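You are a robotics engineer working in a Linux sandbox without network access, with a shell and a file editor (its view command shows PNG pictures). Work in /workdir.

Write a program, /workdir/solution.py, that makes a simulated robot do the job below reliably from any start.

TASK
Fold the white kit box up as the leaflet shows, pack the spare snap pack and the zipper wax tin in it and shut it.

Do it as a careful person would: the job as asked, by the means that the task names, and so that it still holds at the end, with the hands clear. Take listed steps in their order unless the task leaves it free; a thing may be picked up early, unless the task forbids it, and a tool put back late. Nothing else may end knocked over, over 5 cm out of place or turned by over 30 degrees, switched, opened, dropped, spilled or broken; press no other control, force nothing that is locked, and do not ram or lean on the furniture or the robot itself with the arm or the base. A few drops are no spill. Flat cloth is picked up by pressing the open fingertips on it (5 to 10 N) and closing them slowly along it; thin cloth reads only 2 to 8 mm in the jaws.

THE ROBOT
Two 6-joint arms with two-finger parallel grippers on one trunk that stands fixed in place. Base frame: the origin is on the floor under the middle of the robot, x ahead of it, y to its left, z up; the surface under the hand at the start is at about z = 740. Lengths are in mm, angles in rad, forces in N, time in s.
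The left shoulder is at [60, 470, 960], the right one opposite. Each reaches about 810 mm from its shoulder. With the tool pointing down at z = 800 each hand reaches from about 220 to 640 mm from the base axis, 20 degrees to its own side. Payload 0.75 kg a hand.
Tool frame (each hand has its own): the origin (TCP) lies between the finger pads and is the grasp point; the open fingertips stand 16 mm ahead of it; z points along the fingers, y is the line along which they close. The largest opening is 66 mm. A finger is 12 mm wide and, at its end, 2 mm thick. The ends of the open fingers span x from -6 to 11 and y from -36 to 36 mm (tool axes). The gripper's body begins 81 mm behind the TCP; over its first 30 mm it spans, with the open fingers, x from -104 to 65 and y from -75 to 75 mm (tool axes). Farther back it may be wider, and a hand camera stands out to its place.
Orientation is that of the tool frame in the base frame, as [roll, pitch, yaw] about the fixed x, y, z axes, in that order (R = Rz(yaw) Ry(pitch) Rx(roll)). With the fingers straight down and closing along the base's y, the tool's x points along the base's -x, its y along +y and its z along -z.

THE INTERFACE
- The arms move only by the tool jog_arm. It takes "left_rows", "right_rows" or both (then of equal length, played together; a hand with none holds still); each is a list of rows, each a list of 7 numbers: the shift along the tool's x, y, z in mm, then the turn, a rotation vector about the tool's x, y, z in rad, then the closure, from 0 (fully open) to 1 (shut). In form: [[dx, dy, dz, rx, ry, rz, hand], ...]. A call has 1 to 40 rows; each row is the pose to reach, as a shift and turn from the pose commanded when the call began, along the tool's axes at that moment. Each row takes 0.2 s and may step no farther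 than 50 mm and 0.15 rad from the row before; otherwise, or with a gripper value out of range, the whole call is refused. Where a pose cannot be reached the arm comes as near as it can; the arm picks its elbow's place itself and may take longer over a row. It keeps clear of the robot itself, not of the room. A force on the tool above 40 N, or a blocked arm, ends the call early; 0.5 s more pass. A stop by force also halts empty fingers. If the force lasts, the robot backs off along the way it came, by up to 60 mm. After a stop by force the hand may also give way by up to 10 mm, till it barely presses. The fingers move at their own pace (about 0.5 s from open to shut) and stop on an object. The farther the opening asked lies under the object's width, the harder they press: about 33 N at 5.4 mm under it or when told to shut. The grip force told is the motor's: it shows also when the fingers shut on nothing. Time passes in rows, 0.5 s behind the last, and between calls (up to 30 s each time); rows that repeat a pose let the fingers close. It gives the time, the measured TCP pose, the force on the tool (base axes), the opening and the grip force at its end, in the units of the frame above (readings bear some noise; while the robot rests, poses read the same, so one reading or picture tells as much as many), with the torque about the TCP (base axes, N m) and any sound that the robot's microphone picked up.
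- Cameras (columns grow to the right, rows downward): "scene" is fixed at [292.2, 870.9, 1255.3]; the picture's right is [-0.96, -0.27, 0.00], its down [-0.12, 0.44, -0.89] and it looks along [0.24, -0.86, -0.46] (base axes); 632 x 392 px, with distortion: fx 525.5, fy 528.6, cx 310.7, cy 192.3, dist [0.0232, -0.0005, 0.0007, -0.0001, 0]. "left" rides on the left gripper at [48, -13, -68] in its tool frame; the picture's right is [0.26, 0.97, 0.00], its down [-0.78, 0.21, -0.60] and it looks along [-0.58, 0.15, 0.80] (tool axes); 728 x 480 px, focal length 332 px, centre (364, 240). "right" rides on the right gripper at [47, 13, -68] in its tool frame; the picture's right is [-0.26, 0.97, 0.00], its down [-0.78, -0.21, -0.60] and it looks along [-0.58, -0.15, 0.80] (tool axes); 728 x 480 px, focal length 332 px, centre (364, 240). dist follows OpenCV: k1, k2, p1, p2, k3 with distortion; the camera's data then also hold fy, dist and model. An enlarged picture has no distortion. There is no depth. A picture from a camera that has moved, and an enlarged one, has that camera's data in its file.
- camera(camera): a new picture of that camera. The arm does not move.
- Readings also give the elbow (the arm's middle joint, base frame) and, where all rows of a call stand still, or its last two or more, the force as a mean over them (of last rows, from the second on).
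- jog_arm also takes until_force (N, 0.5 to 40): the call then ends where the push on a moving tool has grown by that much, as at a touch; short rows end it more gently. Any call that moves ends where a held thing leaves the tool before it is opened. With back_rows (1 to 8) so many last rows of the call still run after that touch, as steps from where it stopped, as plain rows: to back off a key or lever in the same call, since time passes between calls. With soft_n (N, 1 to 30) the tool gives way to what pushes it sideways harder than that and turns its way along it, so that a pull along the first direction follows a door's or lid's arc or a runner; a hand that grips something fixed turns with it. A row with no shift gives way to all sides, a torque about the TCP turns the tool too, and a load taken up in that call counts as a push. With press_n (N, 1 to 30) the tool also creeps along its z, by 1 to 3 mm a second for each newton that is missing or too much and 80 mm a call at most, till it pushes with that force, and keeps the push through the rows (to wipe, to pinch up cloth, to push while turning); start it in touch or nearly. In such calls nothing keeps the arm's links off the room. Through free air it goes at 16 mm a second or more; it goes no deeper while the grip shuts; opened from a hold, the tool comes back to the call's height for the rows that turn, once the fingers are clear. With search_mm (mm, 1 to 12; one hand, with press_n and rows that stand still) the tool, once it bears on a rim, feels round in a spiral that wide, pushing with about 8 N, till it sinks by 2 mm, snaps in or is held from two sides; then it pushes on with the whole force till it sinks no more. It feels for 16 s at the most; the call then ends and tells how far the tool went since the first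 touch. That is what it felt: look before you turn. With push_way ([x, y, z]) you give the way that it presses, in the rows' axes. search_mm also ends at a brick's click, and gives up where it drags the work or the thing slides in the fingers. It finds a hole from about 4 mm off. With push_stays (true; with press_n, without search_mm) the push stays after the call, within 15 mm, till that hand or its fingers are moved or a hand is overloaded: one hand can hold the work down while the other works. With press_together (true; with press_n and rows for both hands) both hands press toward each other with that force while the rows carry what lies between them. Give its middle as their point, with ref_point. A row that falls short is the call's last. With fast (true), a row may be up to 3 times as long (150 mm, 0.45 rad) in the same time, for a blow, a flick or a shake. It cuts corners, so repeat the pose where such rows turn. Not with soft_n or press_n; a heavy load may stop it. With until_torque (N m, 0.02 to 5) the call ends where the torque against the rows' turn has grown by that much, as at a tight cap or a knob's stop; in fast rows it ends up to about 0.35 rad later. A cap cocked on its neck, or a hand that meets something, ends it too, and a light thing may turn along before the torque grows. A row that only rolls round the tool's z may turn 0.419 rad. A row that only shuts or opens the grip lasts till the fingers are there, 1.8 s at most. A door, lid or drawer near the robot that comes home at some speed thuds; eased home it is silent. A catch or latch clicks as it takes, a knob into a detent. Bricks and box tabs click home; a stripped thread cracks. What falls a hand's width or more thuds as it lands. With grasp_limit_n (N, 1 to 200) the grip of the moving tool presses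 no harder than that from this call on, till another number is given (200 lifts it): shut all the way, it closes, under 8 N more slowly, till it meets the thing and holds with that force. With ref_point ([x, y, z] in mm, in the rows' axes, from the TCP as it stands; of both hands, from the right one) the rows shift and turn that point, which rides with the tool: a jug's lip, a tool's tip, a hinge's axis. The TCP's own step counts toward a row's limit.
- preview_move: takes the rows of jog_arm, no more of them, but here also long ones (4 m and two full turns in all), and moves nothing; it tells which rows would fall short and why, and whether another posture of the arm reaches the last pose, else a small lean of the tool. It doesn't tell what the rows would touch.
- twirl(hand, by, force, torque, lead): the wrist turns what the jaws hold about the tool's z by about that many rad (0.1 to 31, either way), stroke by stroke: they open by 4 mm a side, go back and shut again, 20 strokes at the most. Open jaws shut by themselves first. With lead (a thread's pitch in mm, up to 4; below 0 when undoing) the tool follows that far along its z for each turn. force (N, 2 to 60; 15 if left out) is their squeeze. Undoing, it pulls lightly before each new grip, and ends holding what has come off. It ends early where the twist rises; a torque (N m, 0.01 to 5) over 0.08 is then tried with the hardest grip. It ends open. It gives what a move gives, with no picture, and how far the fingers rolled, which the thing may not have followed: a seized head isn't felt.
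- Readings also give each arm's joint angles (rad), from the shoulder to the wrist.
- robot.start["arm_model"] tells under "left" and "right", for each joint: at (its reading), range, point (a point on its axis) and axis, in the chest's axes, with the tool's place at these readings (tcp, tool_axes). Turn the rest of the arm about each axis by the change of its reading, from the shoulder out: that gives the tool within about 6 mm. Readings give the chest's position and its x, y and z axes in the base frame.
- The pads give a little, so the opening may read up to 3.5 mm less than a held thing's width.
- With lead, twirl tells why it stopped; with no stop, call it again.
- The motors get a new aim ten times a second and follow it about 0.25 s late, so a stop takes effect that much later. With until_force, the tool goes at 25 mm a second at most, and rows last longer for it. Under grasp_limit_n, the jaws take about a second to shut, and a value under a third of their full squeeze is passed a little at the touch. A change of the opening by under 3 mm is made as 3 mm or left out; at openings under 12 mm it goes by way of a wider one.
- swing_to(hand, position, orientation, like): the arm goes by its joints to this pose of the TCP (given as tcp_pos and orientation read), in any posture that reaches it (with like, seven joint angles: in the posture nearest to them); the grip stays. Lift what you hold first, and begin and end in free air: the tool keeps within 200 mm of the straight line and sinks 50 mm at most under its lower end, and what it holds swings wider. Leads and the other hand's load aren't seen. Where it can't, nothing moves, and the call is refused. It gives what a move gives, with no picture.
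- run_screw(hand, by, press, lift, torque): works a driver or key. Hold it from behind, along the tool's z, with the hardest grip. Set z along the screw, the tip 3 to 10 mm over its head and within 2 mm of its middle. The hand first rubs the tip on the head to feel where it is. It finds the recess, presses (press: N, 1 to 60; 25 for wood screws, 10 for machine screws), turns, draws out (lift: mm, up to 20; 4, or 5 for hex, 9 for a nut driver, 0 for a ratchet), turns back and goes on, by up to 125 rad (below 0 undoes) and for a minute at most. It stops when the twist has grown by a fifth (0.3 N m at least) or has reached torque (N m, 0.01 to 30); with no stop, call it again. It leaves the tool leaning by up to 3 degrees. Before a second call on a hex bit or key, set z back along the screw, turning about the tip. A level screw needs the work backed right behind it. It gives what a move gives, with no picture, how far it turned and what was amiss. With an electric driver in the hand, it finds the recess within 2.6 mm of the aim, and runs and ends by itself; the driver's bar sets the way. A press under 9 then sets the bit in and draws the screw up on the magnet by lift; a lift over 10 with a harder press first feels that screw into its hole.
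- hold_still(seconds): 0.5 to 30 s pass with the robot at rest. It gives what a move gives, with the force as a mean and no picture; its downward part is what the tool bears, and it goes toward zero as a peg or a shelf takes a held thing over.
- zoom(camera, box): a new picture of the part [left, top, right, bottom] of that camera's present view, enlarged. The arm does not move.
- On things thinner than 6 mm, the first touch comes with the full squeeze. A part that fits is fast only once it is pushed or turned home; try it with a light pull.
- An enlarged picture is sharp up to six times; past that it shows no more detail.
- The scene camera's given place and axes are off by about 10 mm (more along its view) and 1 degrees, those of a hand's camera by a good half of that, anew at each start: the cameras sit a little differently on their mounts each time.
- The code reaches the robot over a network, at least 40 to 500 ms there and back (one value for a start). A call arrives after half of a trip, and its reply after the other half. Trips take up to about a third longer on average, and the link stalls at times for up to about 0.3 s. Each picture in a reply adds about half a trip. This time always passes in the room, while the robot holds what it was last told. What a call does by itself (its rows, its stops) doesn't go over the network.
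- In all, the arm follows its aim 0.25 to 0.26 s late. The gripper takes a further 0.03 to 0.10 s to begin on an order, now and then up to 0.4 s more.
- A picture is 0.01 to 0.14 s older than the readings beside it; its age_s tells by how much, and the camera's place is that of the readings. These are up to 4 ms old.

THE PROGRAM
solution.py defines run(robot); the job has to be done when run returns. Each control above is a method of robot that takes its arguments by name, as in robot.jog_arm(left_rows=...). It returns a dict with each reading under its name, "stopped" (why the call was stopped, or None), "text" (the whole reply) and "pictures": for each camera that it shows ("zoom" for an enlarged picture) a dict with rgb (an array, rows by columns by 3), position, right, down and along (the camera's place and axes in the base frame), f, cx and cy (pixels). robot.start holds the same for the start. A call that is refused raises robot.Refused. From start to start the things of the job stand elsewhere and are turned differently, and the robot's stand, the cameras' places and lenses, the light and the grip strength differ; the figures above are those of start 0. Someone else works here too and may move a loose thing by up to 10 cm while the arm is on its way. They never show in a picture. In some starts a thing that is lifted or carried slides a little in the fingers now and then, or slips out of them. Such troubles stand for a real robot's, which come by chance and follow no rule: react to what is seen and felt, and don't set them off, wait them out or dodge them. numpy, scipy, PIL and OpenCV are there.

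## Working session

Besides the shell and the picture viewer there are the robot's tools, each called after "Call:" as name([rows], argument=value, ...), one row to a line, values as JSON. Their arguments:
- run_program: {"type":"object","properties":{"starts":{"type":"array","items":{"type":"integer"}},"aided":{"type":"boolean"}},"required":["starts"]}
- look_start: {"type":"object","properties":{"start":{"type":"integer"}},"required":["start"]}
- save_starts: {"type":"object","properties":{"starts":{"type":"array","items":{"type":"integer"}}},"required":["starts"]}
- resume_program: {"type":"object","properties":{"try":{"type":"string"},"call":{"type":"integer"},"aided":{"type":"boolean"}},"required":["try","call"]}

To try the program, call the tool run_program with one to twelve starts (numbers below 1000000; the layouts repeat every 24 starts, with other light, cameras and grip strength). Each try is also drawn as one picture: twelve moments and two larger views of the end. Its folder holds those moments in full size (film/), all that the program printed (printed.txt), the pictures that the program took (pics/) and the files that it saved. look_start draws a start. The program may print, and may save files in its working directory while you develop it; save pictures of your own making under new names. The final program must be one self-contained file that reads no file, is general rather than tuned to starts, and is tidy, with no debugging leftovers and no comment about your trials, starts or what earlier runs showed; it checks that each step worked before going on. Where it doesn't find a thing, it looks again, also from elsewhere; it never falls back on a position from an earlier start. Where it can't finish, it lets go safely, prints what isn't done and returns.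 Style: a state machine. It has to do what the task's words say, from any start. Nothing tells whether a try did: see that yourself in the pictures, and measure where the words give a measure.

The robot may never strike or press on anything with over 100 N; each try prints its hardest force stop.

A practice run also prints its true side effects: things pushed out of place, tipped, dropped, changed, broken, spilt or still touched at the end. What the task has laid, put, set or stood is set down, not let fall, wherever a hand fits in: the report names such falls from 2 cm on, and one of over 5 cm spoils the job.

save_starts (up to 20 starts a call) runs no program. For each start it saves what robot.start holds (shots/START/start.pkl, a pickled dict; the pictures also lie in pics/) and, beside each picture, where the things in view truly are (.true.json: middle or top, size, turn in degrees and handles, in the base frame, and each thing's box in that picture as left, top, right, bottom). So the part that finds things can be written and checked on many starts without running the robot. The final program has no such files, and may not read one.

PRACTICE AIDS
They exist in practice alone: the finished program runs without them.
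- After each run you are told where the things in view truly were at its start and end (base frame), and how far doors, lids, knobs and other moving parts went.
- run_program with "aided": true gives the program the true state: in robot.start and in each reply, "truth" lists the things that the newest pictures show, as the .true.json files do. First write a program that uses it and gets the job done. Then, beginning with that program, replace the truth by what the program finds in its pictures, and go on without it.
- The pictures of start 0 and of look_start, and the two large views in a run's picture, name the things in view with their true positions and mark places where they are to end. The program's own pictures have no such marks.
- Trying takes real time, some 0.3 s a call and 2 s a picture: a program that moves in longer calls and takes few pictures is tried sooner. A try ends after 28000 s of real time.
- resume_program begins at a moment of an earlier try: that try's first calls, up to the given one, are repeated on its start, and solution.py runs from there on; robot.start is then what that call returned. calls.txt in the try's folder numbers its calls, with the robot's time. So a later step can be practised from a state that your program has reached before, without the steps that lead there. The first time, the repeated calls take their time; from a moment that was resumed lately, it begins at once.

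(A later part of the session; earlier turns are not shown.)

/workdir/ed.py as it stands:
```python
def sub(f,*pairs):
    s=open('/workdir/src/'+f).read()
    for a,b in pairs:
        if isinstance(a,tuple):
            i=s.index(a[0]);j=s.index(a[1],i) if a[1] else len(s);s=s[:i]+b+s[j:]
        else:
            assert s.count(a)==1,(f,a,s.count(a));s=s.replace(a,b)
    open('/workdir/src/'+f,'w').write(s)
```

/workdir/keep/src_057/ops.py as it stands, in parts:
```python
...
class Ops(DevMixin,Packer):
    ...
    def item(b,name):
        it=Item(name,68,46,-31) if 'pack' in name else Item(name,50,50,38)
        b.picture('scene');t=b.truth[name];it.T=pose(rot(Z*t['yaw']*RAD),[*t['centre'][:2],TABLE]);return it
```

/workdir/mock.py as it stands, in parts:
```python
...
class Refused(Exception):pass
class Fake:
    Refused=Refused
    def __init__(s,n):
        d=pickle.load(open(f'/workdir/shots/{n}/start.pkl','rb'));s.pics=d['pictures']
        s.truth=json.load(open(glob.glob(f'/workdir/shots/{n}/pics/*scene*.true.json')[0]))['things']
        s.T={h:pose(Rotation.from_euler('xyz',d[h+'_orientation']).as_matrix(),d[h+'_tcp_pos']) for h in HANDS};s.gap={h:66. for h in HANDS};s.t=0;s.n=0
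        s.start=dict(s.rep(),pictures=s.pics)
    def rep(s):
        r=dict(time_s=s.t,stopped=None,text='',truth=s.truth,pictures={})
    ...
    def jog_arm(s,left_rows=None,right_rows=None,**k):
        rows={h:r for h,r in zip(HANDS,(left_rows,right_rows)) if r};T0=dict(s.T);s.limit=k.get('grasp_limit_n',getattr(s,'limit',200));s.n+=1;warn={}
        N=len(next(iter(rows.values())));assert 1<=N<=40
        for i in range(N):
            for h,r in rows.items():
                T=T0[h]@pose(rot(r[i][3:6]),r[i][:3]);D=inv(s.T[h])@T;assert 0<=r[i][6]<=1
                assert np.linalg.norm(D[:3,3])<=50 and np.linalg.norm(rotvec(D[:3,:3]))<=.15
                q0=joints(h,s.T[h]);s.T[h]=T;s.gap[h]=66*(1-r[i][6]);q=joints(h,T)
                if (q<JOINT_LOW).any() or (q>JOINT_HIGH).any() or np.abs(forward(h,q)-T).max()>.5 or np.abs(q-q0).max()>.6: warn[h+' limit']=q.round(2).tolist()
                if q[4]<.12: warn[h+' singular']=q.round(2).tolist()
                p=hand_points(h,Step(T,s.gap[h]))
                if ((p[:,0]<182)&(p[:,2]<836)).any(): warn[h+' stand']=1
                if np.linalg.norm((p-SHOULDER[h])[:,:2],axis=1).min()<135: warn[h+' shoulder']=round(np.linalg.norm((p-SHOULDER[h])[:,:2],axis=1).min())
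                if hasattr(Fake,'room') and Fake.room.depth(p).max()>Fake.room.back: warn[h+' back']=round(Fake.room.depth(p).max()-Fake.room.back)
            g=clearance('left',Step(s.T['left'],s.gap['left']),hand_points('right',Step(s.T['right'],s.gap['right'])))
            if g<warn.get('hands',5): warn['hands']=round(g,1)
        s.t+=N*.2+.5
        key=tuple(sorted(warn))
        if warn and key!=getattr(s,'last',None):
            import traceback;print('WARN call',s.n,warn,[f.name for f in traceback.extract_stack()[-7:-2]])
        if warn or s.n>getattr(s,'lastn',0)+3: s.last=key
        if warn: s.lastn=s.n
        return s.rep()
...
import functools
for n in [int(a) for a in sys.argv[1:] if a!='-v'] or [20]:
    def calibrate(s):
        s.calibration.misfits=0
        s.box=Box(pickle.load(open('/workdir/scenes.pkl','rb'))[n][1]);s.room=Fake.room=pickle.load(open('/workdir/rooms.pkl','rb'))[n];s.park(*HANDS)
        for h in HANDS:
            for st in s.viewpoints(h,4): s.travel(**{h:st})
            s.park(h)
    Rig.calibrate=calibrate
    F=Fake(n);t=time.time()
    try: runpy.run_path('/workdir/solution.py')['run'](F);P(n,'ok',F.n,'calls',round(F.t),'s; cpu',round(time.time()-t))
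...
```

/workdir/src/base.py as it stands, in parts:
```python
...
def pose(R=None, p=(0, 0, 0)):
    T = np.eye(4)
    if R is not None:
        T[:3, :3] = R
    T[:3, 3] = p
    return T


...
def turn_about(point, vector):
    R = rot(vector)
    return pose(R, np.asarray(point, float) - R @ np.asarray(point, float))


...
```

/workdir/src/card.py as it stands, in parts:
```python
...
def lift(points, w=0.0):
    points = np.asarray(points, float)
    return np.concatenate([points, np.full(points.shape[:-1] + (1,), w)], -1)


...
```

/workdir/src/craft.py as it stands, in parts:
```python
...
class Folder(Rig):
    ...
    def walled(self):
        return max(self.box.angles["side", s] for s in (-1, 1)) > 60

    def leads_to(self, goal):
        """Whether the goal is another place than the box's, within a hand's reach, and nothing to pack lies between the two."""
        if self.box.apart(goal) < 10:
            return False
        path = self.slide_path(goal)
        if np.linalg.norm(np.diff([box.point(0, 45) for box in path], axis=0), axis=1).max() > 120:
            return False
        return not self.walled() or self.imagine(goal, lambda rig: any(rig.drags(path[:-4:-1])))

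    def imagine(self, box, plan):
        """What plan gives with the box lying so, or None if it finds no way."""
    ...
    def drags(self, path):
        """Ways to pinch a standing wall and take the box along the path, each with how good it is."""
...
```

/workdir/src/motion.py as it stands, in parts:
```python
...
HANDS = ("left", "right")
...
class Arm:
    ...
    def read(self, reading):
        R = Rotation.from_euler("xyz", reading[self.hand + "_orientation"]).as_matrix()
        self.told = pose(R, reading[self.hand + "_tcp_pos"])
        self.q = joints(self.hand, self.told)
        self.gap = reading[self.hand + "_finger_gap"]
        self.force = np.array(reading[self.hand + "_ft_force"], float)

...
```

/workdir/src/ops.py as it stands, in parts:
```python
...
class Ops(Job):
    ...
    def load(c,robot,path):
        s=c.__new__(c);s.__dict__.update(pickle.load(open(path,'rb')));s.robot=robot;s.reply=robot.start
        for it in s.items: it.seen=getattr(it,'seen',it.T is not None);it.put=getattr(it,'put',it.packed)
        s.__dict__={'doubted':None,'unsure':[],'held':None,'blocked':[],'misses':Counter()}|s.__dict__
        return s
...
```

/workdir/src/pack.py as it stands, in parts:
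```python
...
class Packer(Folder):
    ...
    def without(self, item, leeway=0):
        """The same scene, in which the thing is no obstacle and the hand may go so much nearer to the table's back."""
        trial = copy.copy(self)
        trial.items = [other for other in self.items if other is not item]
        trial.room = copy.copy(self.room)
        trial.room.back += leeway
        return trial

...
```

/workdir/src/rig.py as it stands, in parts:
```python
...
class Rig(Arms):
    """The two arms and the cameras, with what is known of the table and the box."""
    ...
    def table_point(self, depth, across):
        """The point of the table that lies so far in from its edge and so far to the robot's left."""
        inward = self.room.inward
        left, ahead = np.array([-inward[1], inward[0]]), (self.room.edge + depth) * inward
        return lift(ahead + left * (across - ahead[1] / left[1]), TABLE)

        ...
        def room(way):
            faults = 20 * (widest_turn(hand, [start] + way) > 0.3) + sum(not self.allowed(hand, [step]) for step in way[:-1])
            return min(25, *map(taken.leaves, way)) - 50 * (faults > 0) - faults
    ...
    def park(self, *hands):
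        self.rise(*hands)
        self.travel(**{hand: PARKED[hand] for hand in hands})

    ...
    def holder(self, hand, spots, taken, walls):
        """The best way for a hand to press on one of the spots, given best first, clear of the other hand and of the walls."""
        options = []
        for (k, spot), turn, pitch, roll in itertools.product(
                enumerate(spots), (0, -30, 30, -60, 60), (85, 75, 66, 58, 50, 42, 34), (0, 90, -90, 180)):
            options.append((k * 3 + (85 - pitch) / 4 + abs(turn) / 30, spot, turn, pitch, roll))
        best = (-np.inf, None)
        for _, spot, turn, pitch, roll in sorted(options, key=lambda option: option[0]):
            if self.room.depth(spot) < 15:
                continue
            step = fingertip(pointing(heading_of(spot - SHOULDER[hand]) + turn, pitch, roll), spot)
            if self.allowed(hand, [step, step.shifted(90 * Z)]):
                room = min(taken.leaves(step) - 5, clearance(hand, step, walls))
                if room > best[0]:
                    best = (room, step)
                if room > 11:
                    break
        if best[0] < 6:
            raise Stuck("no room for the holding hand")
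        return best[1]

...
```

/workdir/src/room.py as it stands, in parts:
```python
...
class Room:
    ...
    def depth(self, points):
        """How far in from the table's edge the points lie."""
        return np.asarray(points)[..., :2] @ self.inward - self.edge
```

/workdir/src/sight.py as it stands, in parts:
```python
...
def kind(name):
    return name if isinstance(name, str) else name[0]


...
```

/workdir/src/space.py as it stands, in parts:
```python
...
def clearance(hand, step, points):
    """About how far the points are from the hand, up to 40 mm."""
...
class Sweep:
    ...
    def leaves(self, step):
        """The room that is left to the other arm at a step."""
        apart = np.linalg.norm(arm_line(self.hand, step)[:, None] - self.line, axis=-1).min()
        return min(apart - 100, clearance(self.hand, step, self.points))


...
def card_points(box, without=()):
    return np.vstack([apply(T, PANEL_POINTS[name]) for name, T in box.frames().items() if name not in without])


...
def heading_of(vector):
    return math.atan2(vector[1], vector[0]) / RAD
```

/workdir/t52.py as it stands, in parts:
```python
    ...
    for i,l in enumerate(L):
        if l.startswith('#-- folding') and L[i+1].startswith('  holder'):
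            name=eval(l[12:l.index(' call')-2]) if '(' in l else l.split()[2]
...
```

```bash
cd /workdir && cat src/room.py | sed -n 1,81p | grep -n "self\.\(edge\|back\|inward\)\b.*=\|def " ; cat > e.py <<'F'
from ed import sub
sub('rig.py',('''                room = min(taken.leaves(step) - 5, clearance(hand, step, walls))
                if room > best[0]:
                    best = (room, step)
                if room > 11:
                    break
        if best[0] < 6:
''','''                rooms = taken.leaves(step), clearance(hand, step, walls)
                if min(rooms) > 6 and (room := min(rooms[0] - 5, rooms[1])) > best[0]:
                    best = (room, step)
                if best[0] > 10.5:
                    break
        if best[1] is None:
'''))
sub('craft.py',('''        return not self.walled() or self.imagine(goal, lambda rig: any(rig.drags(path[:-4:-1])))
''','''        return not self.walled() or (self.imagine(goal, lambda rig: any(rig.drags(path[:-4:-1]))) and any(self.drags(path[:2])))
'''))
F
python e.py; grep -h misfits runs/07[79]*/log.txt | head -20; cat > t53.py <<'F'
from plan import *
import glob
class R: start={}
for d in sorted(glob.glob('runs/07[79]*')):
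    b=Ops.load(R,sorted(glob.glob(d+'/state_*.pkl'))[0]);n=int(d.split('start')[1])%24;r=ROOMS[n]
    print(n,np.degrees(b['left'].offset),np.degrees(b['right'].offset),round(heading_of(b.room.inward)-heading_of(r.inward),1),round(b.room.edge-r.edge),round(b.room.back-r.back))
F
python t53.py
```

```text
7:def borders(view, box):
30:    def beside(image, cells):
38:def straight_line(marks, angles, middle, nearest, farthest):
55:    def __init__(self, views, box):
65:        self.back = np.percentile(self.depth(at_back), 3) if len(at_back) > 25 else self.depth(middle) + 250
67:    def find_edge(self, marks, middle, angles, least):
71:            self.inward = across * np.sign(across @ way)
72:            self.edge = (on_edge[:, :2] @ self.inward).mean()
75:    def bare(self, point):
77:        return 40 < self.depth(point) < self.back - 40 and (np.linalg.norm(self.top - point, axis=1) < 40).sum() > 44
79:    def depth(self, points):
misfits [0.2 2.8 2.2 1.9 1.2 2.  1.8 1.5 1.5 0.5] room 46.0 314 331
misfits [0.5 1.  3.6 1.4 1.5 1.9 2.4 2.6 1.5 0.7 0.8] room 46.0 315 331
misfits [0.2 2.3 2.1 1.5 1.8 1.4 3.1 2.2 2.5 1.9 0.9] room 46.2 314 333
misfits [0.4 2.9 1.8 2.5 2.7 1.4 3.2 1.9 2.1 1.7 1. ] room 46.0 313 338
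misfits [0.1 1.2 0.6 1.8 1.7 2.5 2.2 1.5 0.6 0.9] room -0.6 312 360
misfits [0.1 2.6 1.1 0.9 2.2 1.8 1.1 2.2 1.1 0.7 0.8] room 0.1 255 377
misfits [0.  3.1 2.9 2.1 1.7 1.3 2.4 2.1 0.8 0.7 1.9] room 0.3 265 351
misfits [0.1 1.2 0.9 1.5 1.2 1.6 1.9 2.1 1.6 0.7 1.5] room 0.5 263 361
misfits [0.1 0.9 1.6 0.6 1.  0.9 1.7 2.5 1.4 0.3 1.4] room -0.4 255 356
misfits [0.1 1.3 1.4 1.4 1.2 0.8 1.8 3.  1.8 0.4 1.7] room -0.3 259 350
misfits [0.2 2.9 2.5 2.4 1.3 3.  3.7 1.9 1.6 1.3 1.1] room -0.8 260 372
misfits [0.2 1.5 1.9 1.5 1.2 1.8 1.2 1.  2.2 2.4 0.7] room -0.1 261 349
misfits [0.1 2.1 1.8 1.7 0.7 2.  1.8 2.3 1.4 0.4 1.4] room -0.4 265 365
misfits [0.1 0.9 1.5 2.5 3.4 1.2 1.2 1.8 0.5 1.2] room -0.4 259 366
misfits [0.1 2.6 2.2 1.8 1.5 5.  2.9 1.5 2.8 1.9 2. ] room -1.3 313 342
misfits [0.2 1.7 1.6 1.7 0.9 1.8 1.7 1.5 1.5 1.5 0.8] room 0.4 264 374
14 [ 0.9  0.5 -0.3  0.5  0.8 -0.1] [-0.1  0.7 -1.   3.  -2.5 -4. ] 1.6 4 -1
14 [ 0.9  0.4 -0.4  0.5  1.  -0.6] [-0.2  0.1 -0.1  2.9 -2.9 -4.1] 1.5 4 0
14 [ 0.7  0.5 -0.4  0.6  0.9 -0.4] [-0.3  0.5 -0.7  2.9 -2.3 -4.2] 1.8 3 2
14 [ 0.6  0.4 -0.3  0.6  0.8 -0.3] [-0.2  0.3 -0.5  2.9 -2.5 -3.8] 1.5 2 6
0 [ 1.  -0.2  0.  -4.6 -1.5  0.8] [-0.5  0.3 -0.1 -0.4  0.6 -2.7] -0.6 3 -2
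2 [-1.1  0.5 -0.4  3.2  1.5 -2.2] [-0.6 -0.1  0.2  2.1  1.2 -1.6] 0.0 -5 2
3 [ 1.1  0.3 -0.2 -1.8  0.3 -2.4] [ 1.2  0.5 -0.3 -2.1 -1.9  1.7] 0.3 8 -6
5 [ 0.9  0.1 -0.3 -2.   0.4  2.2] [ 0.5 -0.4  0.7 -0.4 -2.2  0.9] 1.4 7 -5
7 [-0.9  0.4 -0.5  1.4  1.  -0.9] [ 0.5  0.   0.1 -1.6  1.9 -1.1] -0.9 -1 -4
8 [ 0.1  0.3 -0.6 -1.3  0.5  0.6] [ 0.2 -0.1  0.3 -1.   0.4  0.7] -0.1 -1 -4
9 [-1.3  0.2 -0.   1.7 -1.8 -7. ] [-0.1  0.1 -0.  -1.   1.3  1.2] -1.3 0 -1
11 [ 1.4 -0.3  0.6 -2.5  0.1  1.9] [-1.2 -0.  -0.1  4.2 -0.8 -2.4] -0.6 1 -1
13 [-1.   0.1 -0.4  0.7 -1.8 -1.2] [-0.2  0.   0.2 -0.3 -0.2 -3.4] -0.6 4 -3
15 [-2.5  0.8 -0.9  5.  -0.7  5.7] [ 0.  -0.2  0.2 -0.6  0.7  0.5] -0.6 -2 3
17 [-1.3  0.   0.2  2.  -2.2 -3.6] [-3.5 -0.1  0.3  7.3  2.3 -2.5] -1.0 8 -4
23 [ 0.4  0.2 -0.3  0.8  0.6  0.1] [ 1.2  0.5 -0.5 -1.4 -2.7 -0.2] 0.1 4 1
```

```bash
cd /workdir && python - <<'F'
s=open('mock.py').read()
s=s.replace('''for n in [int(a) for a in sys.argv[1:] if a!='-v'] or [20]:
    def calibrate(s):
        s.calibration.misfits=0
''','''def noisy(seed):
    G=np.random.default_rng(seed);last={'what':None}
    def mark(name,what):
        f=getattr(Job,name)
        def g(s,*a,**k): last['what']=what;return f(s,*a,**k)
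        setattr(Job,name,g)
    mark('slide',(12,4));mark('carry',(3,.8));mark('turn_up',(6,4));mark('fold_ear',(3,1));mark('roll_front',(4,1.5))
    def follow(s):
        A=dict(s.box.angles)
        for k in s.unsure:
            if kind(k)=='side': A[k]=G.uniform(85.1,92) if A[k]>60 else A[k]
            if kind(k)=='ear' and A[k]<0: A[k]=G.uniform(-36,-10)
        if last['what']:
            mm,deg=last['what'];last['what']=None
            D=turn_about(s.box.T[:3,3],Z*G.normal(0,deg)*RAD);D[:2,3]+=G.normal(0,mm,2)
            s.box=Box(D@s.box.T,A)
        s.unsure=[];return [1]
    Ops.follow=follow
    todo={G.choice(['spare snap pack','zipper wax tin'])}
    def aim_at(s,hand,item):
        if item.name in todo:
            todo.clear();others=np.vstack([card_points(s.box),s.without(item).obstacles])
            for _ in range(50):
                a=G.uniform(0,6.28);T=pose(p=G.uniform(40,100)*np.array([math.cos(a),math.sin(a),0]))@item.T;p=T[:3,3]
                if 45<s.room.depth(p)<s.room.back-10 and np.linalg.norm((others-p)[:,:2],axis=1).min()>50:
                    item.T=T;print('#s-moved',item.name,p[:2].round());return False
        return True
    Ops.aim_at=aim_at
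    def start(s):
        s.room=Fake.room=copy.copy(s.room);r=s.room;mid=s.table_point(0,0)[:2]
        r.inward=(rot(Z*G.normal(0,.8)*RAD)@lift(r.inward))[:2];e=G.normal(2,4);r.edge=mid@r.inward+e;r.back+=G.normal(0,3)-e*.7
        for h in HANDS: s[h].offset=G.normal(0,[1.2,.3,.4,2.6,1.6,2.8])*RAD
    return start
for n in [int(a) for a in sys.argv[1:] if a!='-v'] or [20]:
    start=noisy(n) if n>=24 else lambda s:None;n%=24
    def calibrate(s):
        s.calibration.misfits=0
''').replace('''            s.park(h)
    Rig.calibrate''','''            s.park(h)
        start(s)
    Rig.calibrate''')
open('mock.py','w').write(s)
F
cat > mc.sh <<'F'
#!/bin/bash
# mc.sh numbers... (>=24: noisy mock; layout n%24); prints only what is not plain success
cd /workdir; printf '%s\n' "$@" | xargs -P2 -I{} sh -c 'timeout 900 python mock.py {} > /tmp/mock_{}.txt 2>&1'
for n in "$@"; do echo "$n($((n%24))) $(grep -o "WARN[^]]*\]\|END.*\|While[^.]*\|Traceback.*\|[A-Za-z]*Error.*" /tmp/mock_$n.txt | grep -v "back': [0-9]*} \['fetch\|stand': 1} \['ears" | sed 's/WARN call [0-9]*//; s/ ok//; s/calls//; s/END done [0-9]*/OK/' | uniq -c | tr -s ' \n' ' ' | cut -c1-${W:-420})"; done
F
chmod +x mc.sh; nproc; time ./mc.sh $(seq 24 47)
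```

```text
2
Still running in the background as job /tmp/bash_jobs.1000/d36773f00dfc (pid 3036).
```

```bash
cat /tmp/bash_jobs.1000/d36773f00dfc/stdout /tmp/bash_jobs.1000/d36773f00dfc/stderr
```

```text
2
24(0)  1 OK 351 806 s; cpu 20 
25(1)  1 {'hands': 1.4} ['bend', 'g', 'turn_up', 'work', 'move'] 1 {'hands': -4.4} ['bend', 'g', 'turn_up', 'work', 'move'] 1 OK 478 986 s; cpu 47 
26(2)  1 {'left stand': 1} ['g', 'fold_ear', 'approach', 'place', 'move'] 1 {'hands': 3.1} ['bend', 'g', 'turn_up', 'work', 'move'] 2 {'left stand': 1} ['bend', 'g', 'turn_up', 'work', 'move'] 1 OK 360 806 s; cpu 32 
27(3)  1 {'left stand': 1} ['arrange', 'carry', 'g', 'carry', 'grip'] 1 {'hands': 4.0} ['bend', 'g', 'turn_up', 'work', 'move'] 1 OK 363 823 s; cpu 16 
28(4)  1 {'hands': 1.0} ['bend', 'g', 'turn_up', 'work', 'move'] 1 OK 373 877 s; cpu 18 
29(5)  1 {'hands': 2.2} ['bend', 'g', 'turn_up', 'work', 'move'] 1 OK 375 831 s; cpu 19 
30(6)  1 {'hands': 2.3} ['bend', 'g', 'turn_up', 'work', 'move'] 1 OK 545 1134 s; cpu 112 
31(7)  1 {'left stand': 1} ['bend', 'g', 'turn_up', 'work', 'move'] 1 {'left stand': 1} ['g', 'fold_ear', 'approach', 'place', 'move'] 1 {'hands': 4.4} ['bend', 'g', 'turn_up', 'work', 'move'] 1 OK 355 809 s; cpu 16 
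32(8)  1 {'right stand': 1} ['g', 'fold_ear', 'approach', 'place', 'move'] 1 OK 407 892 s; cpu 18 
33(9)  1 {'left back': 0} ['press', 'press', 'approach', 'travel', 'move'] 1 {'right stand': 1} ['g', 'fold_ear', 'approach', 'place', 'move'] 1 {'hands': -1.7} ['bend', 'g', 'turn_up', 'work', 'move'] 1 OK 363 823 s; cpu 14 
34(10)  1 {'hands': 4.9} ['bend', 'g', 'turn_up', 'work', 'move'] 1 {'hands': 2.7} ['bend', 'g', 'turn_up', 'work', 'move'] 1 {'hands': 2.1} ['bend', 'g', 'turn_up', 'work', 'move'] 1 OK 364 832 s; cpu 22 
35(11)  1 {'hands': 0.3} ['bend', 'g', 'turn_up', 'work', 'move'] 1 {'left stand': 1} ['g', 'fold_ear', 'approach', 'place', 'move'] 1 {'hands': 2.0} ['ears', 'g', 'fold_ear', 'work', 'move'] 1 {'left stand': 1} ['carry', 'g', 'carry', 'place', 'move'] 1 {'hands': 2.7} ['g', 'roll_front', 'let_go', 'rise', 'move'] 2 {'left stand': 1} ['bend', 'g', 'turn_up', 'work', 'move'] 1 OK 350 780 s; cpu 16 
36(12)  1 {'hands': 1.8} ['bend', 'g', 'turn_up', 'work', 'move'] 1 {'hands': -7.3} ['bend', 'g', 'turn_up', 'work', 'move'] 1 {'hands': 4.7} ['g', 'roll_front', 'let_go', 'release', 'move'] 1 {'hands': 2.3} ['bend', 'g', 'turn_up', 'work', 'move'] 1 While packing the snap pack and the tin: no hand can take the spare snap pack to its place 1 OK 383 856 s; cpu 20 
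37(13)  1 {'left stand': 1} ['bend', 'g', 'turn_up', 'work', 'move'] 1 {'hands': -3.0} ['bend', 'g', 'turn_up', 'work', 'move'] 1 {'right stand': 1} ['g', 'fold_ear', 'approach', 'place', 'move'] 1 {'hands': 3.7} ['bend', 'g', 'turn_up', 'work', 'move'] 1 {'left stand': 1} ['g', 'turn_up', 'approach', 'place', 'move'] 1 {'left stand': 1} ['bend', 'g', 'turn_up', 'work', 'move'] 1 {'hands': 3.6} ['tuck', 'tuck_flap', 'turn_l
38(14) 
39(15)  1 OK 354 813 s; cpu 18 
40(16)  1 OK 353 819 s; cpu 18 
41(17)  1 {'hands': 4.0} ['bend', 'g', 'turn_up', 'work', 'move'] 1 OK 343 795 s; cpu 16 
42(18)  1 OK 355 818 s; cpu 19 
43(19)  1 OK 414 910 s; cpu 22 
44(20)  1 OK 361 800 s; cpu 21 
45(21)  1 OK 355 817 s; cpu 19 
46(22)  1 OK 363 829 s; cpu 17 
47(23)  1 {'left stand': 1} ['bend', 'g', 'turn_up', 'work', 'move'] 1 OK 392 903 s; cpu 26 

real	18m12.687s
user	24m25.331s
sys	0m4.131s
```

```bash
cd /workdir && sed -i 's/            p=hand_points(h,Step(T,s.gap\[h\]))/            p=hand_points(h,Step(TRUE(h,T),s.gap[h]))/; s/g=clearance(.left.,Step(s.T\[.left.\],s.gap\[.left.\]),hand_points(.right.,Step(s.T\[.right.\],s.gap\[.right.\])))/g=clearance("left",Step(TRUE("left",s.T["left"]),s.gap["left"]),hand_points("right",Step(TRUE("right",s.T["right"]),s.gap["right"])))/; s/^class Fake:/OFF={h:np.zeros(6) for h in HANDS}\ndef TRUE(h,T): return forward(h,joints(h,T)+OFF[h])\nclass Fake:/; s/for h in HANDS: s\[h\].offset=G/for h in HANDS: OFF[h]=s[h].offset=G/' mock.py && sed -i 's/timeout 900 python mock/timeout 600 python -u mock/' mc.sh && for n in 25 30 32 43 38; do echo "== $n"; sed 's/WARN[^]]*\]//g; s/#c-> \[[^]]*\] -\?[0-9]*//g; s/#carry//g; s/\. */ /g; s/  */ /g' /tmp/mock_$n.txt | cut -c1-900; echo; done; timeout 200 python -u mock.py 38 | sed 's/WARN[^]]*\]//g' | cut -c1-1500
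```

```text
== 25
#slide [293 1 ] -95 #s-> [293 3 ] -97 #slide [293 1 ] -95 #s-> [295 2 ] -95 #slide [293 1 ] -95 #s-> [293 0 ] -94 #slide [293 1 ] -95 #s-> [290 1 ] -95 #slide [293 1 ] -95 #s-> [295 2 ] -95 #slide [293 1 ] -95 #s-> [291 4 ] -94 #slide [293 1 ] -95 #s-> [293 -1 ] -97 #slide [293 1 ] -95 #s-> [291 -2 ] -94 #slide [293 1 ] -95 #s-> [288 4 ] -94 #slide [293 1 ] -95 #s-> [295 0 ] -95 [305 50 ] -90 [305 20 ] -90 [305 50 ] -90 [305 20 ] -90 [305 50 ] -90 [317 40 ] -98 [313 20 ] -8 [437 0 ] 90 [379 -50 ] 20 #s-moved zipper wax tin [ 335 -194 ] #shifted zipper wax tin [342 -55 ] #shifted spare snap pack [407 -34 ] END done 1 ok 478 calls 986 s; cpu 47

== 30
#slide [301 50 ] -89 #s-> [301 52 ] -92 #slide [301 50 ] -89 #s-> [294 50 ] -90 #slide [301 50 ] -89 #s-> [301 56 ] -89 #slide [301 50 ] -89 #s-> [303 51 ] -90 #slide [301 50 ] -89 #s-> [301 48 ] -87 #slide [301 50 ] -89 #s-> [304 53 ] -89 #slide [301 50 ] -89 #s-> [304 51 ] -89 #slide [301 50 ] -89 #s-> [300 43 ] -88 #slide [301 50 ] -89 #s-> [299 51 ] -90 #slide [301 50 ] -89 #s-> [302 49 ] -88 [305 50 ] -89 #shifted zipper wax tin [ 303 -400 ] #s-moved spare snap pack [ 373 -250 ] #shifted spare snap pack [ 302 -330 ] [308 -48 ] -94 [304 40 ] -81 [305 20 ] -7 [309 0 ] -7 [309 20 ] -11 [429 0 ] 91 [429 0 ] 96 [429 0 ] 91 [372 -50 ] 21 [371 -20 ] 21 [366 -50 ] 21 [365 -20 ] 21 #shifted zipper wax tin [330 -27 ] #shifted spare snap pack [394 -0 ] END done 6 ok 545 calls 1134 s; cpu 112

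== 32
#slide [313 50 ] -90 #s-> [313 52 ] -92 #slide [313 50 ] -90 #s-> [313 52 ] -89 #slide [313 50 ] -90 #s-> [309 51 ] -88 #slide [313 50 ] -90 #s-> [317 52 ] -90 #slide [313 50 ] -90 #s-> [310 45 ] -89 #slide [313 50 ] -90 #s-> [314 48 ] -90 [313 50 ] -90 [318 20 ] -8 [442 0 ] 90 [384 -50 ] 20 #s-moved zipper wax tin [ 366 -189 ] #shifted zipper wax tin [346 -65 ] #fetch spare snap pack #shifted spare snap pack [410 -40 ] END done 8 ok 407 calls 892 s; cpu 18

== 43
#slide [304 50 ] -89 #s-> [304 52 ] -92 #slide [304 50 ] -89 #s-> [302 51 ] -88 #slide [304 50 ] -89 #s-> [300 52 ] -89 #slide [304 50 ] -89 #s-> [304 51 ] -89 #slide [304 50 ] -89 #s-> [301 49 ] -90 #slide [304 50 ] -89 #s-> [306 50 ] -89 #slide [304 50 ] -89 #s-> [305 49 ] -90 #slide [311 20 ] -84 #s-> [312 19 ] -83 [305 50 ] -89 [309 20 ] -7 [433 0 ] 91 [375 -50 ] 21 #shifted spare snap pack [339 -63 ] #s-moved zipper wax tin [ 482 -324 ] #shifted zipper wax tin [398 -27 ] END done 19 ok 414 calls 910 s; cpu 22

== 38

#shifted zipper wax tin [222. 549.] #fetch spare snap pack While raising the sides: the spare snap pack is out of reach. #slide [355. 174.] 81 #single [365. 206.] #s-> [365. 206.] 59 #slide [355. 174.] 81 #s-> [355. 176.] 83 #carry [356. 139.] -45 #c-> [356. 139.] -45 #carry [265. 256.] -99 #c-> [320. 310.] -99 #carry [265. 256.] -99 #c-> [320. 310.] -99 #carry [265. 241.] -111 #c-> [317. 328.] -111 #carry [265. 241.] -111 #c-> [317. 328.] -111 #carry [282. 285.] -111 #c-> [335. 337.] -111 #carry [287. 299.] -135 #c-> [354. 345.] -135 #carry [287. 299.] -135 #c-> [354. 345.] -135 #carry [323. 319.] -135 #c-> [346. 337.] -135 #carry [323. 319.] -135 #c-> [346. 337.] -135 #carry [323. 319.] -135 #c-> [346. 337.] -135 #carry [323. 319.] -135 #c-> [346. 337.] -135 #carry [323. 319.] -135 #c->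 [346. 337.] -135 While turning the ears in: the box does not get to where the hands need it. #carry [269. 252.] -111 #c-> [321. 330.] -111 
```

```bash
cd /workdir && for d in runs/07[79]*; do echo -n "$(basename $d | cut -c10-): $(grep -c '^#slide' $d/log.txt)s $(grep -c '^#carry' $d/log.txt)c; "; done; echo; grep -h -A3 "^#s->" runs/07[59]*/log.txt | grep "^look" | grep -v "fit 0.[0-3]" | grep -o "moved \[[^]]*\]" | tr -s ' ' | cut -c7- | tr '\n' ' '; echo; sed -i "s/    todo={G.choice(\['spare snap pack','zipper wax tin'\])}/    todo={G.choice(['spare snap pack','zipper wax tin'])} if seed<1000 else set()/; s/mark('slide',(12,4))/mark('slide',(7,2.5))/" mock.py; time W=900 ./mc.sh 1022 1046
```

```text
110: 2s 13c; 134: 2s 16c; 158: 2s 12c; 62: 2s 13c; 240000: 1s 4c; 240002: 3s 6c; 240003: 1s 4c; 240005: 1s 4c; 240007: 2s 3c; 240008: 2s 6c; 240009: 1s 4c; 240011: 1s 4c; 240013: 2s 4c; 240015: 2s 6c; 240017: 1s 4c; 240023: 2s 4c; 
[0.8 0.5 0. ] [ 0.7 0.3 -0. ] [ 4.8 -33.9 13.1] [ 2.5 -9.7 3.6] [ 0.5 -0.2 -0. ] [ 0.9 -0.1 0. ] [-0.1 -0.2 -0.1] [ 12.3 -32.6 13.2] [ 0.7 -0.4 0. ] [ 1. -0.6 -0. ] [ 0.9 0.2 -0. ] [ 1.2 -0. 0. ] [ 7.6 -33.1 9.4] [ 2.1 -0. -0.1] [ 0.9 0.5 -0.1] [ 0.7 -0.4 -0. ] [ 3.3 -15.8 6.2] [ 0.6 -0.7 0.1] [ 7.2 -20.1 7.7] [ 0.4 -0.3 -0.1] [ 0.3 -0.7 0. ] [ 0.8 -1. 0.1] [ 1.1 0.6 -0.1] [-2.1 -0.1 -0.1] [ 18.2 -27.7 11. ] [ 1.2 -0. -0. ] [32.9 -3.7 9.5] [-0. -0.6 0. ] 
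Still running in the background as job /tmp/bash_jobs.1000/0d88cf28c617 (pid 3582).
```

```bash
cd /workdir; tail -2 /tmp/bash_jobs.1000/0d88cf28c617/stdout; for n in 1022 1046; do echo "== $n"; sed 's/WARN[^]]*\]//g; s/#c-> /> /g; s/#carry/|/g; s/\. */ /g; s/  */ /g' /tmp/mock_$n.txt | cut -c1-1500; echo; done; for n in 62 134 158; do grep "^#carry\|^#c->\|^#-- \(fold\|roll\)\|#slide\|#s->" runs/077_start$n/log.txt | sed 's/#c-> /> /g; s/#carry/|/g; s/\. */ /g; s/  */ /g; s/#-- folding//; s/call.*//' | tr '\n' ' '; echo; echo; done
```

```text
1022(14)  1 {'left shoulder': 134} ['transfer', 'transfer', 'park', 'travel', 'move'] 1 While raising the sides: the spare snap pack is out of reach 3 While turning the ears in: the box does not get to where the hands need it 
1046(14)  1 While raising the sides: the spare snap pack is out of reach 4 While turning the ears in: the box does not get to where the hands need it 
== 1022
 #shifted zipper wax tin [223 557 ] #fetch spare snap pack While raising the sides: the spare snap pack is out of reach #slide [355 167 ] 80 #single [364 202 ] #s-> [364 202 ] 61 #slide [355 167 ] 80 #s-> [355 169 ] 83 | [357 139 ] -46 > [357 139 ] -46 | [263 252 ] -100 > [320 309 ] -100 | [263 252 ] -100 > [320 309 ] -100 | [263 237 ] -112 > [315 327 ] -112 | [263 237 ] -112 > [315 327 ] -112 | [285 295 ] -136 > [349 347 ] -136 | [285 295 ] -136 > [349 347 ] -136 | [322 326 ] -136 > [347 345 ] -136 | [322 326 ] -136 > [347 345 ] -136 | [322 326 ] -136 > [347 345 ] -136 | [322 326 ] -136 > [347 345 ] -136 | [322 326 ] -136 > [347 345 ] -136 | [322 326 ] -136 > [347 345 ] -136 While turning the ears in: the box does not get to where the hands need it | [268 247 ] -112 > [319 329 ] -112 | [268 247 ] -112 > [319 329 ] -112 | [258 243 ] -100 > [320 304 ]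 -100 | [258 243 ] -100 > [320 304 ] -100 | [285 295 ] -136 > [349 347 ] -136 | [285 295 ] -136 > [349 347 ] -136 | [322 326 ] -136 > [347 345 ] -136 | [322 326 ] -136 > [347 345 ] -136 | [322 326 ] -136 > [347 345 ] -136 | [322 326 ] -136 > [347 345 ] -136 | [322 326 ] -136 > [347 345 ] -136 | [322 326 ] -136 > [347 345 ] -136 While turning the ears in: the box does not get to where the hands need it | [268 247 ] -112 > [319 329 ] -112 | [268 247 ] -112 > [319 329 ] -112 | [258 243 ] -100 > [320 304 ] -100 | [258 243 ] -100 > [320 304 ] -100 | [285 295 ] -136 > [349 347 ] -136 | [285 295 ] -136 > [349 347 ] -136 | [322 326 ] -136

== 1046
#shifted zipper wax tin [221 546 ] #fetch spare snap pack While raising the sides: the spare snap pack is out of reach #slide [355 179 ] 80 #single [372 210 ] #s-> [372 210 ] 63 #slide [355 179 ] 80 #s-> [355 178 ] 82 | [356 139 ] -46 > [356 139 ] -46 | [262 252 ] -100 > [321 308 ] -100 | [271 256 ] -112 > [322 332 ] -112 | [271 256 ] -112 > [322 332 ] -112 | [262 252 ] -100 > [321 308 ] -100 | [262 252 ] -100 > [321 308 ] -100 | [282 286 ] -136 > [350 340 ] -136 | [282 286 ] -136 > [350 340 ] -136 | [321 316 ] -136 > [346 336 ] -136 | [321 316 ] -136 > [346 336 ] -136 | [321 316 ] -136 > [346 336 ] -136 | [321 316 ] -136 > [346 336 ] -136 | [321 316 ] -136 > [346 336 ] -136 While turning the ears in: the box does not get to where the hands need it | [271 256 ] -112 > [322 332 ] -112 | [271 256 ] -112 > [322 332 ] -112 | [262 252 ] -100 > [321 308 ] -100 | [262 252 ] -100 > [321 308 ] -100 | [282 286 ] -136 > [350 340 ] -136 | [282 286 ] -136 > [350 340 ] -136 | [321 316 ] -136 > [346 336 ] -136 | [321 316 ] -136 > [346 336 ] -136 | [321 316 ] -136 > [346 336 ] -136 | [321 316 ] -136 > [346 336 ] -136 | [321 316 ] -136 > [346 336 ] -136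 | [321 316 ] -136 > [346 336 ] -136 While turning the ears in: the box does not get to where the hands need it | [271 256 ] -112 > [322 332 ] -112 | [271 256 ] -112 > [322 332 ] -112 | [262 252 ] -100 > [321 308 ] -100 | [262 252 ] -100 > [321 308 ] -100 | [282 286 ] -136 > [350 340 ] -136 | [282 286 ] -136 > [350 340 ] -136 | [321 316 ] -136 

 ('side', -1) 1   ('side', -1) 2  #slide [484 29 ] -44 #s-> [588 77 ] 68 #slide [484 29 ] -44 #s-> [512 16 ] -4  ('side', 1) 1  | [484 29 ] -44 > [478 30 ] -44  ('side', 1) 2   ('side', 1) 3   ('ear', -1, 1) 1  | [430 96 ] -98 > [432 97 ] -97  ('ear', -1, -1) 1   ('ear', 1, 1) 1  | [416 96 ] -110 > [417 94 ] -110  ('ear', 1, -1) 1   front 1  | [517 14 ] 38 > [516 16 ] 38 #-- rolling the front wall in 1  | [465 56 ] 34 > [465 56 ] 34 | [423 96 ] 34 > [422 95 ] 33  ('wing', -1) 1  | [610 96 ] 136 > [611 96 ] 136  ('wing', -1) 2   ('wing', 1) 1  | [610 96 ] 131 > [610 96 ] 131  ('wing', 1) 2  | [566 131 ] 131 > [567 130 ] 131  flap 1  | [593 7 ] 66 > [591 8 ] 66  back 1  | [518 96 ] -154 > [550 98 ] 165 | [518 96 ] -154 > [518 97 ] -154 | [495 96 ] -154 > [496 96 ] -154 

 ('side', -1) 1   ('side', -1) 2  #slide [481 24 ] -44 #s-> [586 72 ] 68 #slide [481 24 ] -44 #s-> [504 13 ] -11  ('side', 1) 1  | [481 24 ] -44 > [481 24 ] -44  ('side', 1) 2   ('ear', -1, 1) 1  | [433 96 ] -98 > [434 94 ] -98  ('ear', -1, -1) 1   ('ear', 1, 1) 1  | [418 96 ] -110 > [417 97 ] -110  ('ear', 1, -1) 1   front 1  | [519 14 ] 38 > [519 13 ] 38 #-- rolling the front wall in 1  | [425 96 ] 34 > [425 95 ] 33  ('wing', -1) 1  | [612 96 ] 136 > [613 97 ] 136  ('wing', 1) 1  | [612 96 ] 141 > [611 96 ] 141 | [648 61 ] 141 > [649 60 ] 141 | [612 96 ] 141 > [613 95 ] 141 | [648 61 ] 141 > [648 61 ] 141 | [612 96 ] 141 > [611 98 ] 141  flap 1  | [595 7 ] 66 > [596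 7 ] 66 | [493 131 ] -154 > [524 135 ] 164 | [595 7 ] 66 > [595 7 ] 66  back 1  | [520 96 ] -154 > [579 73 ] 131 | [520 96 ] -154 > [520 96 ] -154 

 ('side', -1) 1   ('side', -1) 2  #slide [484 25 ] -44 #s-> [588 74 ] 68 #slide [484 25 ] -44 #s-> [507 14 ] -11  ('side', 1) 1  | [484 25 ] -44 > [483 25 ] -44  ('side', 1) 2   ('ear', -1, 1) 1  | [433 96 ] -98 > [434 96 ] -98  ('ear', -1, -1) 1   ('ear', 1, 1) 1  | [419 96 ] -110 > [419 93 ] -110  ('ear', 1, -1) 1   front 1  | [520 14 ] 38 > [520 13 ] 38 #-- rolling the front wall in 1  | [426 96 ] 34 > [427 96 ] 34  ('wing', -1) 1  | [614 96 ] 136 > [615 96 ] 136  ('wing', 1) 1  | [578 131 ] 141 > [578 130 ] 141  flap 1  | [494 131 ] -154 > [495 129 ] -154  flap 2  | [579 7 ] 62 > [581 39 ] 103 | [579 7 ] 66 > [581 7 ] 67  back 1  | [521 96 ] -154 > [574 78 ] 132 | [521 96 ] -154 > [521 95 ] -154 
```

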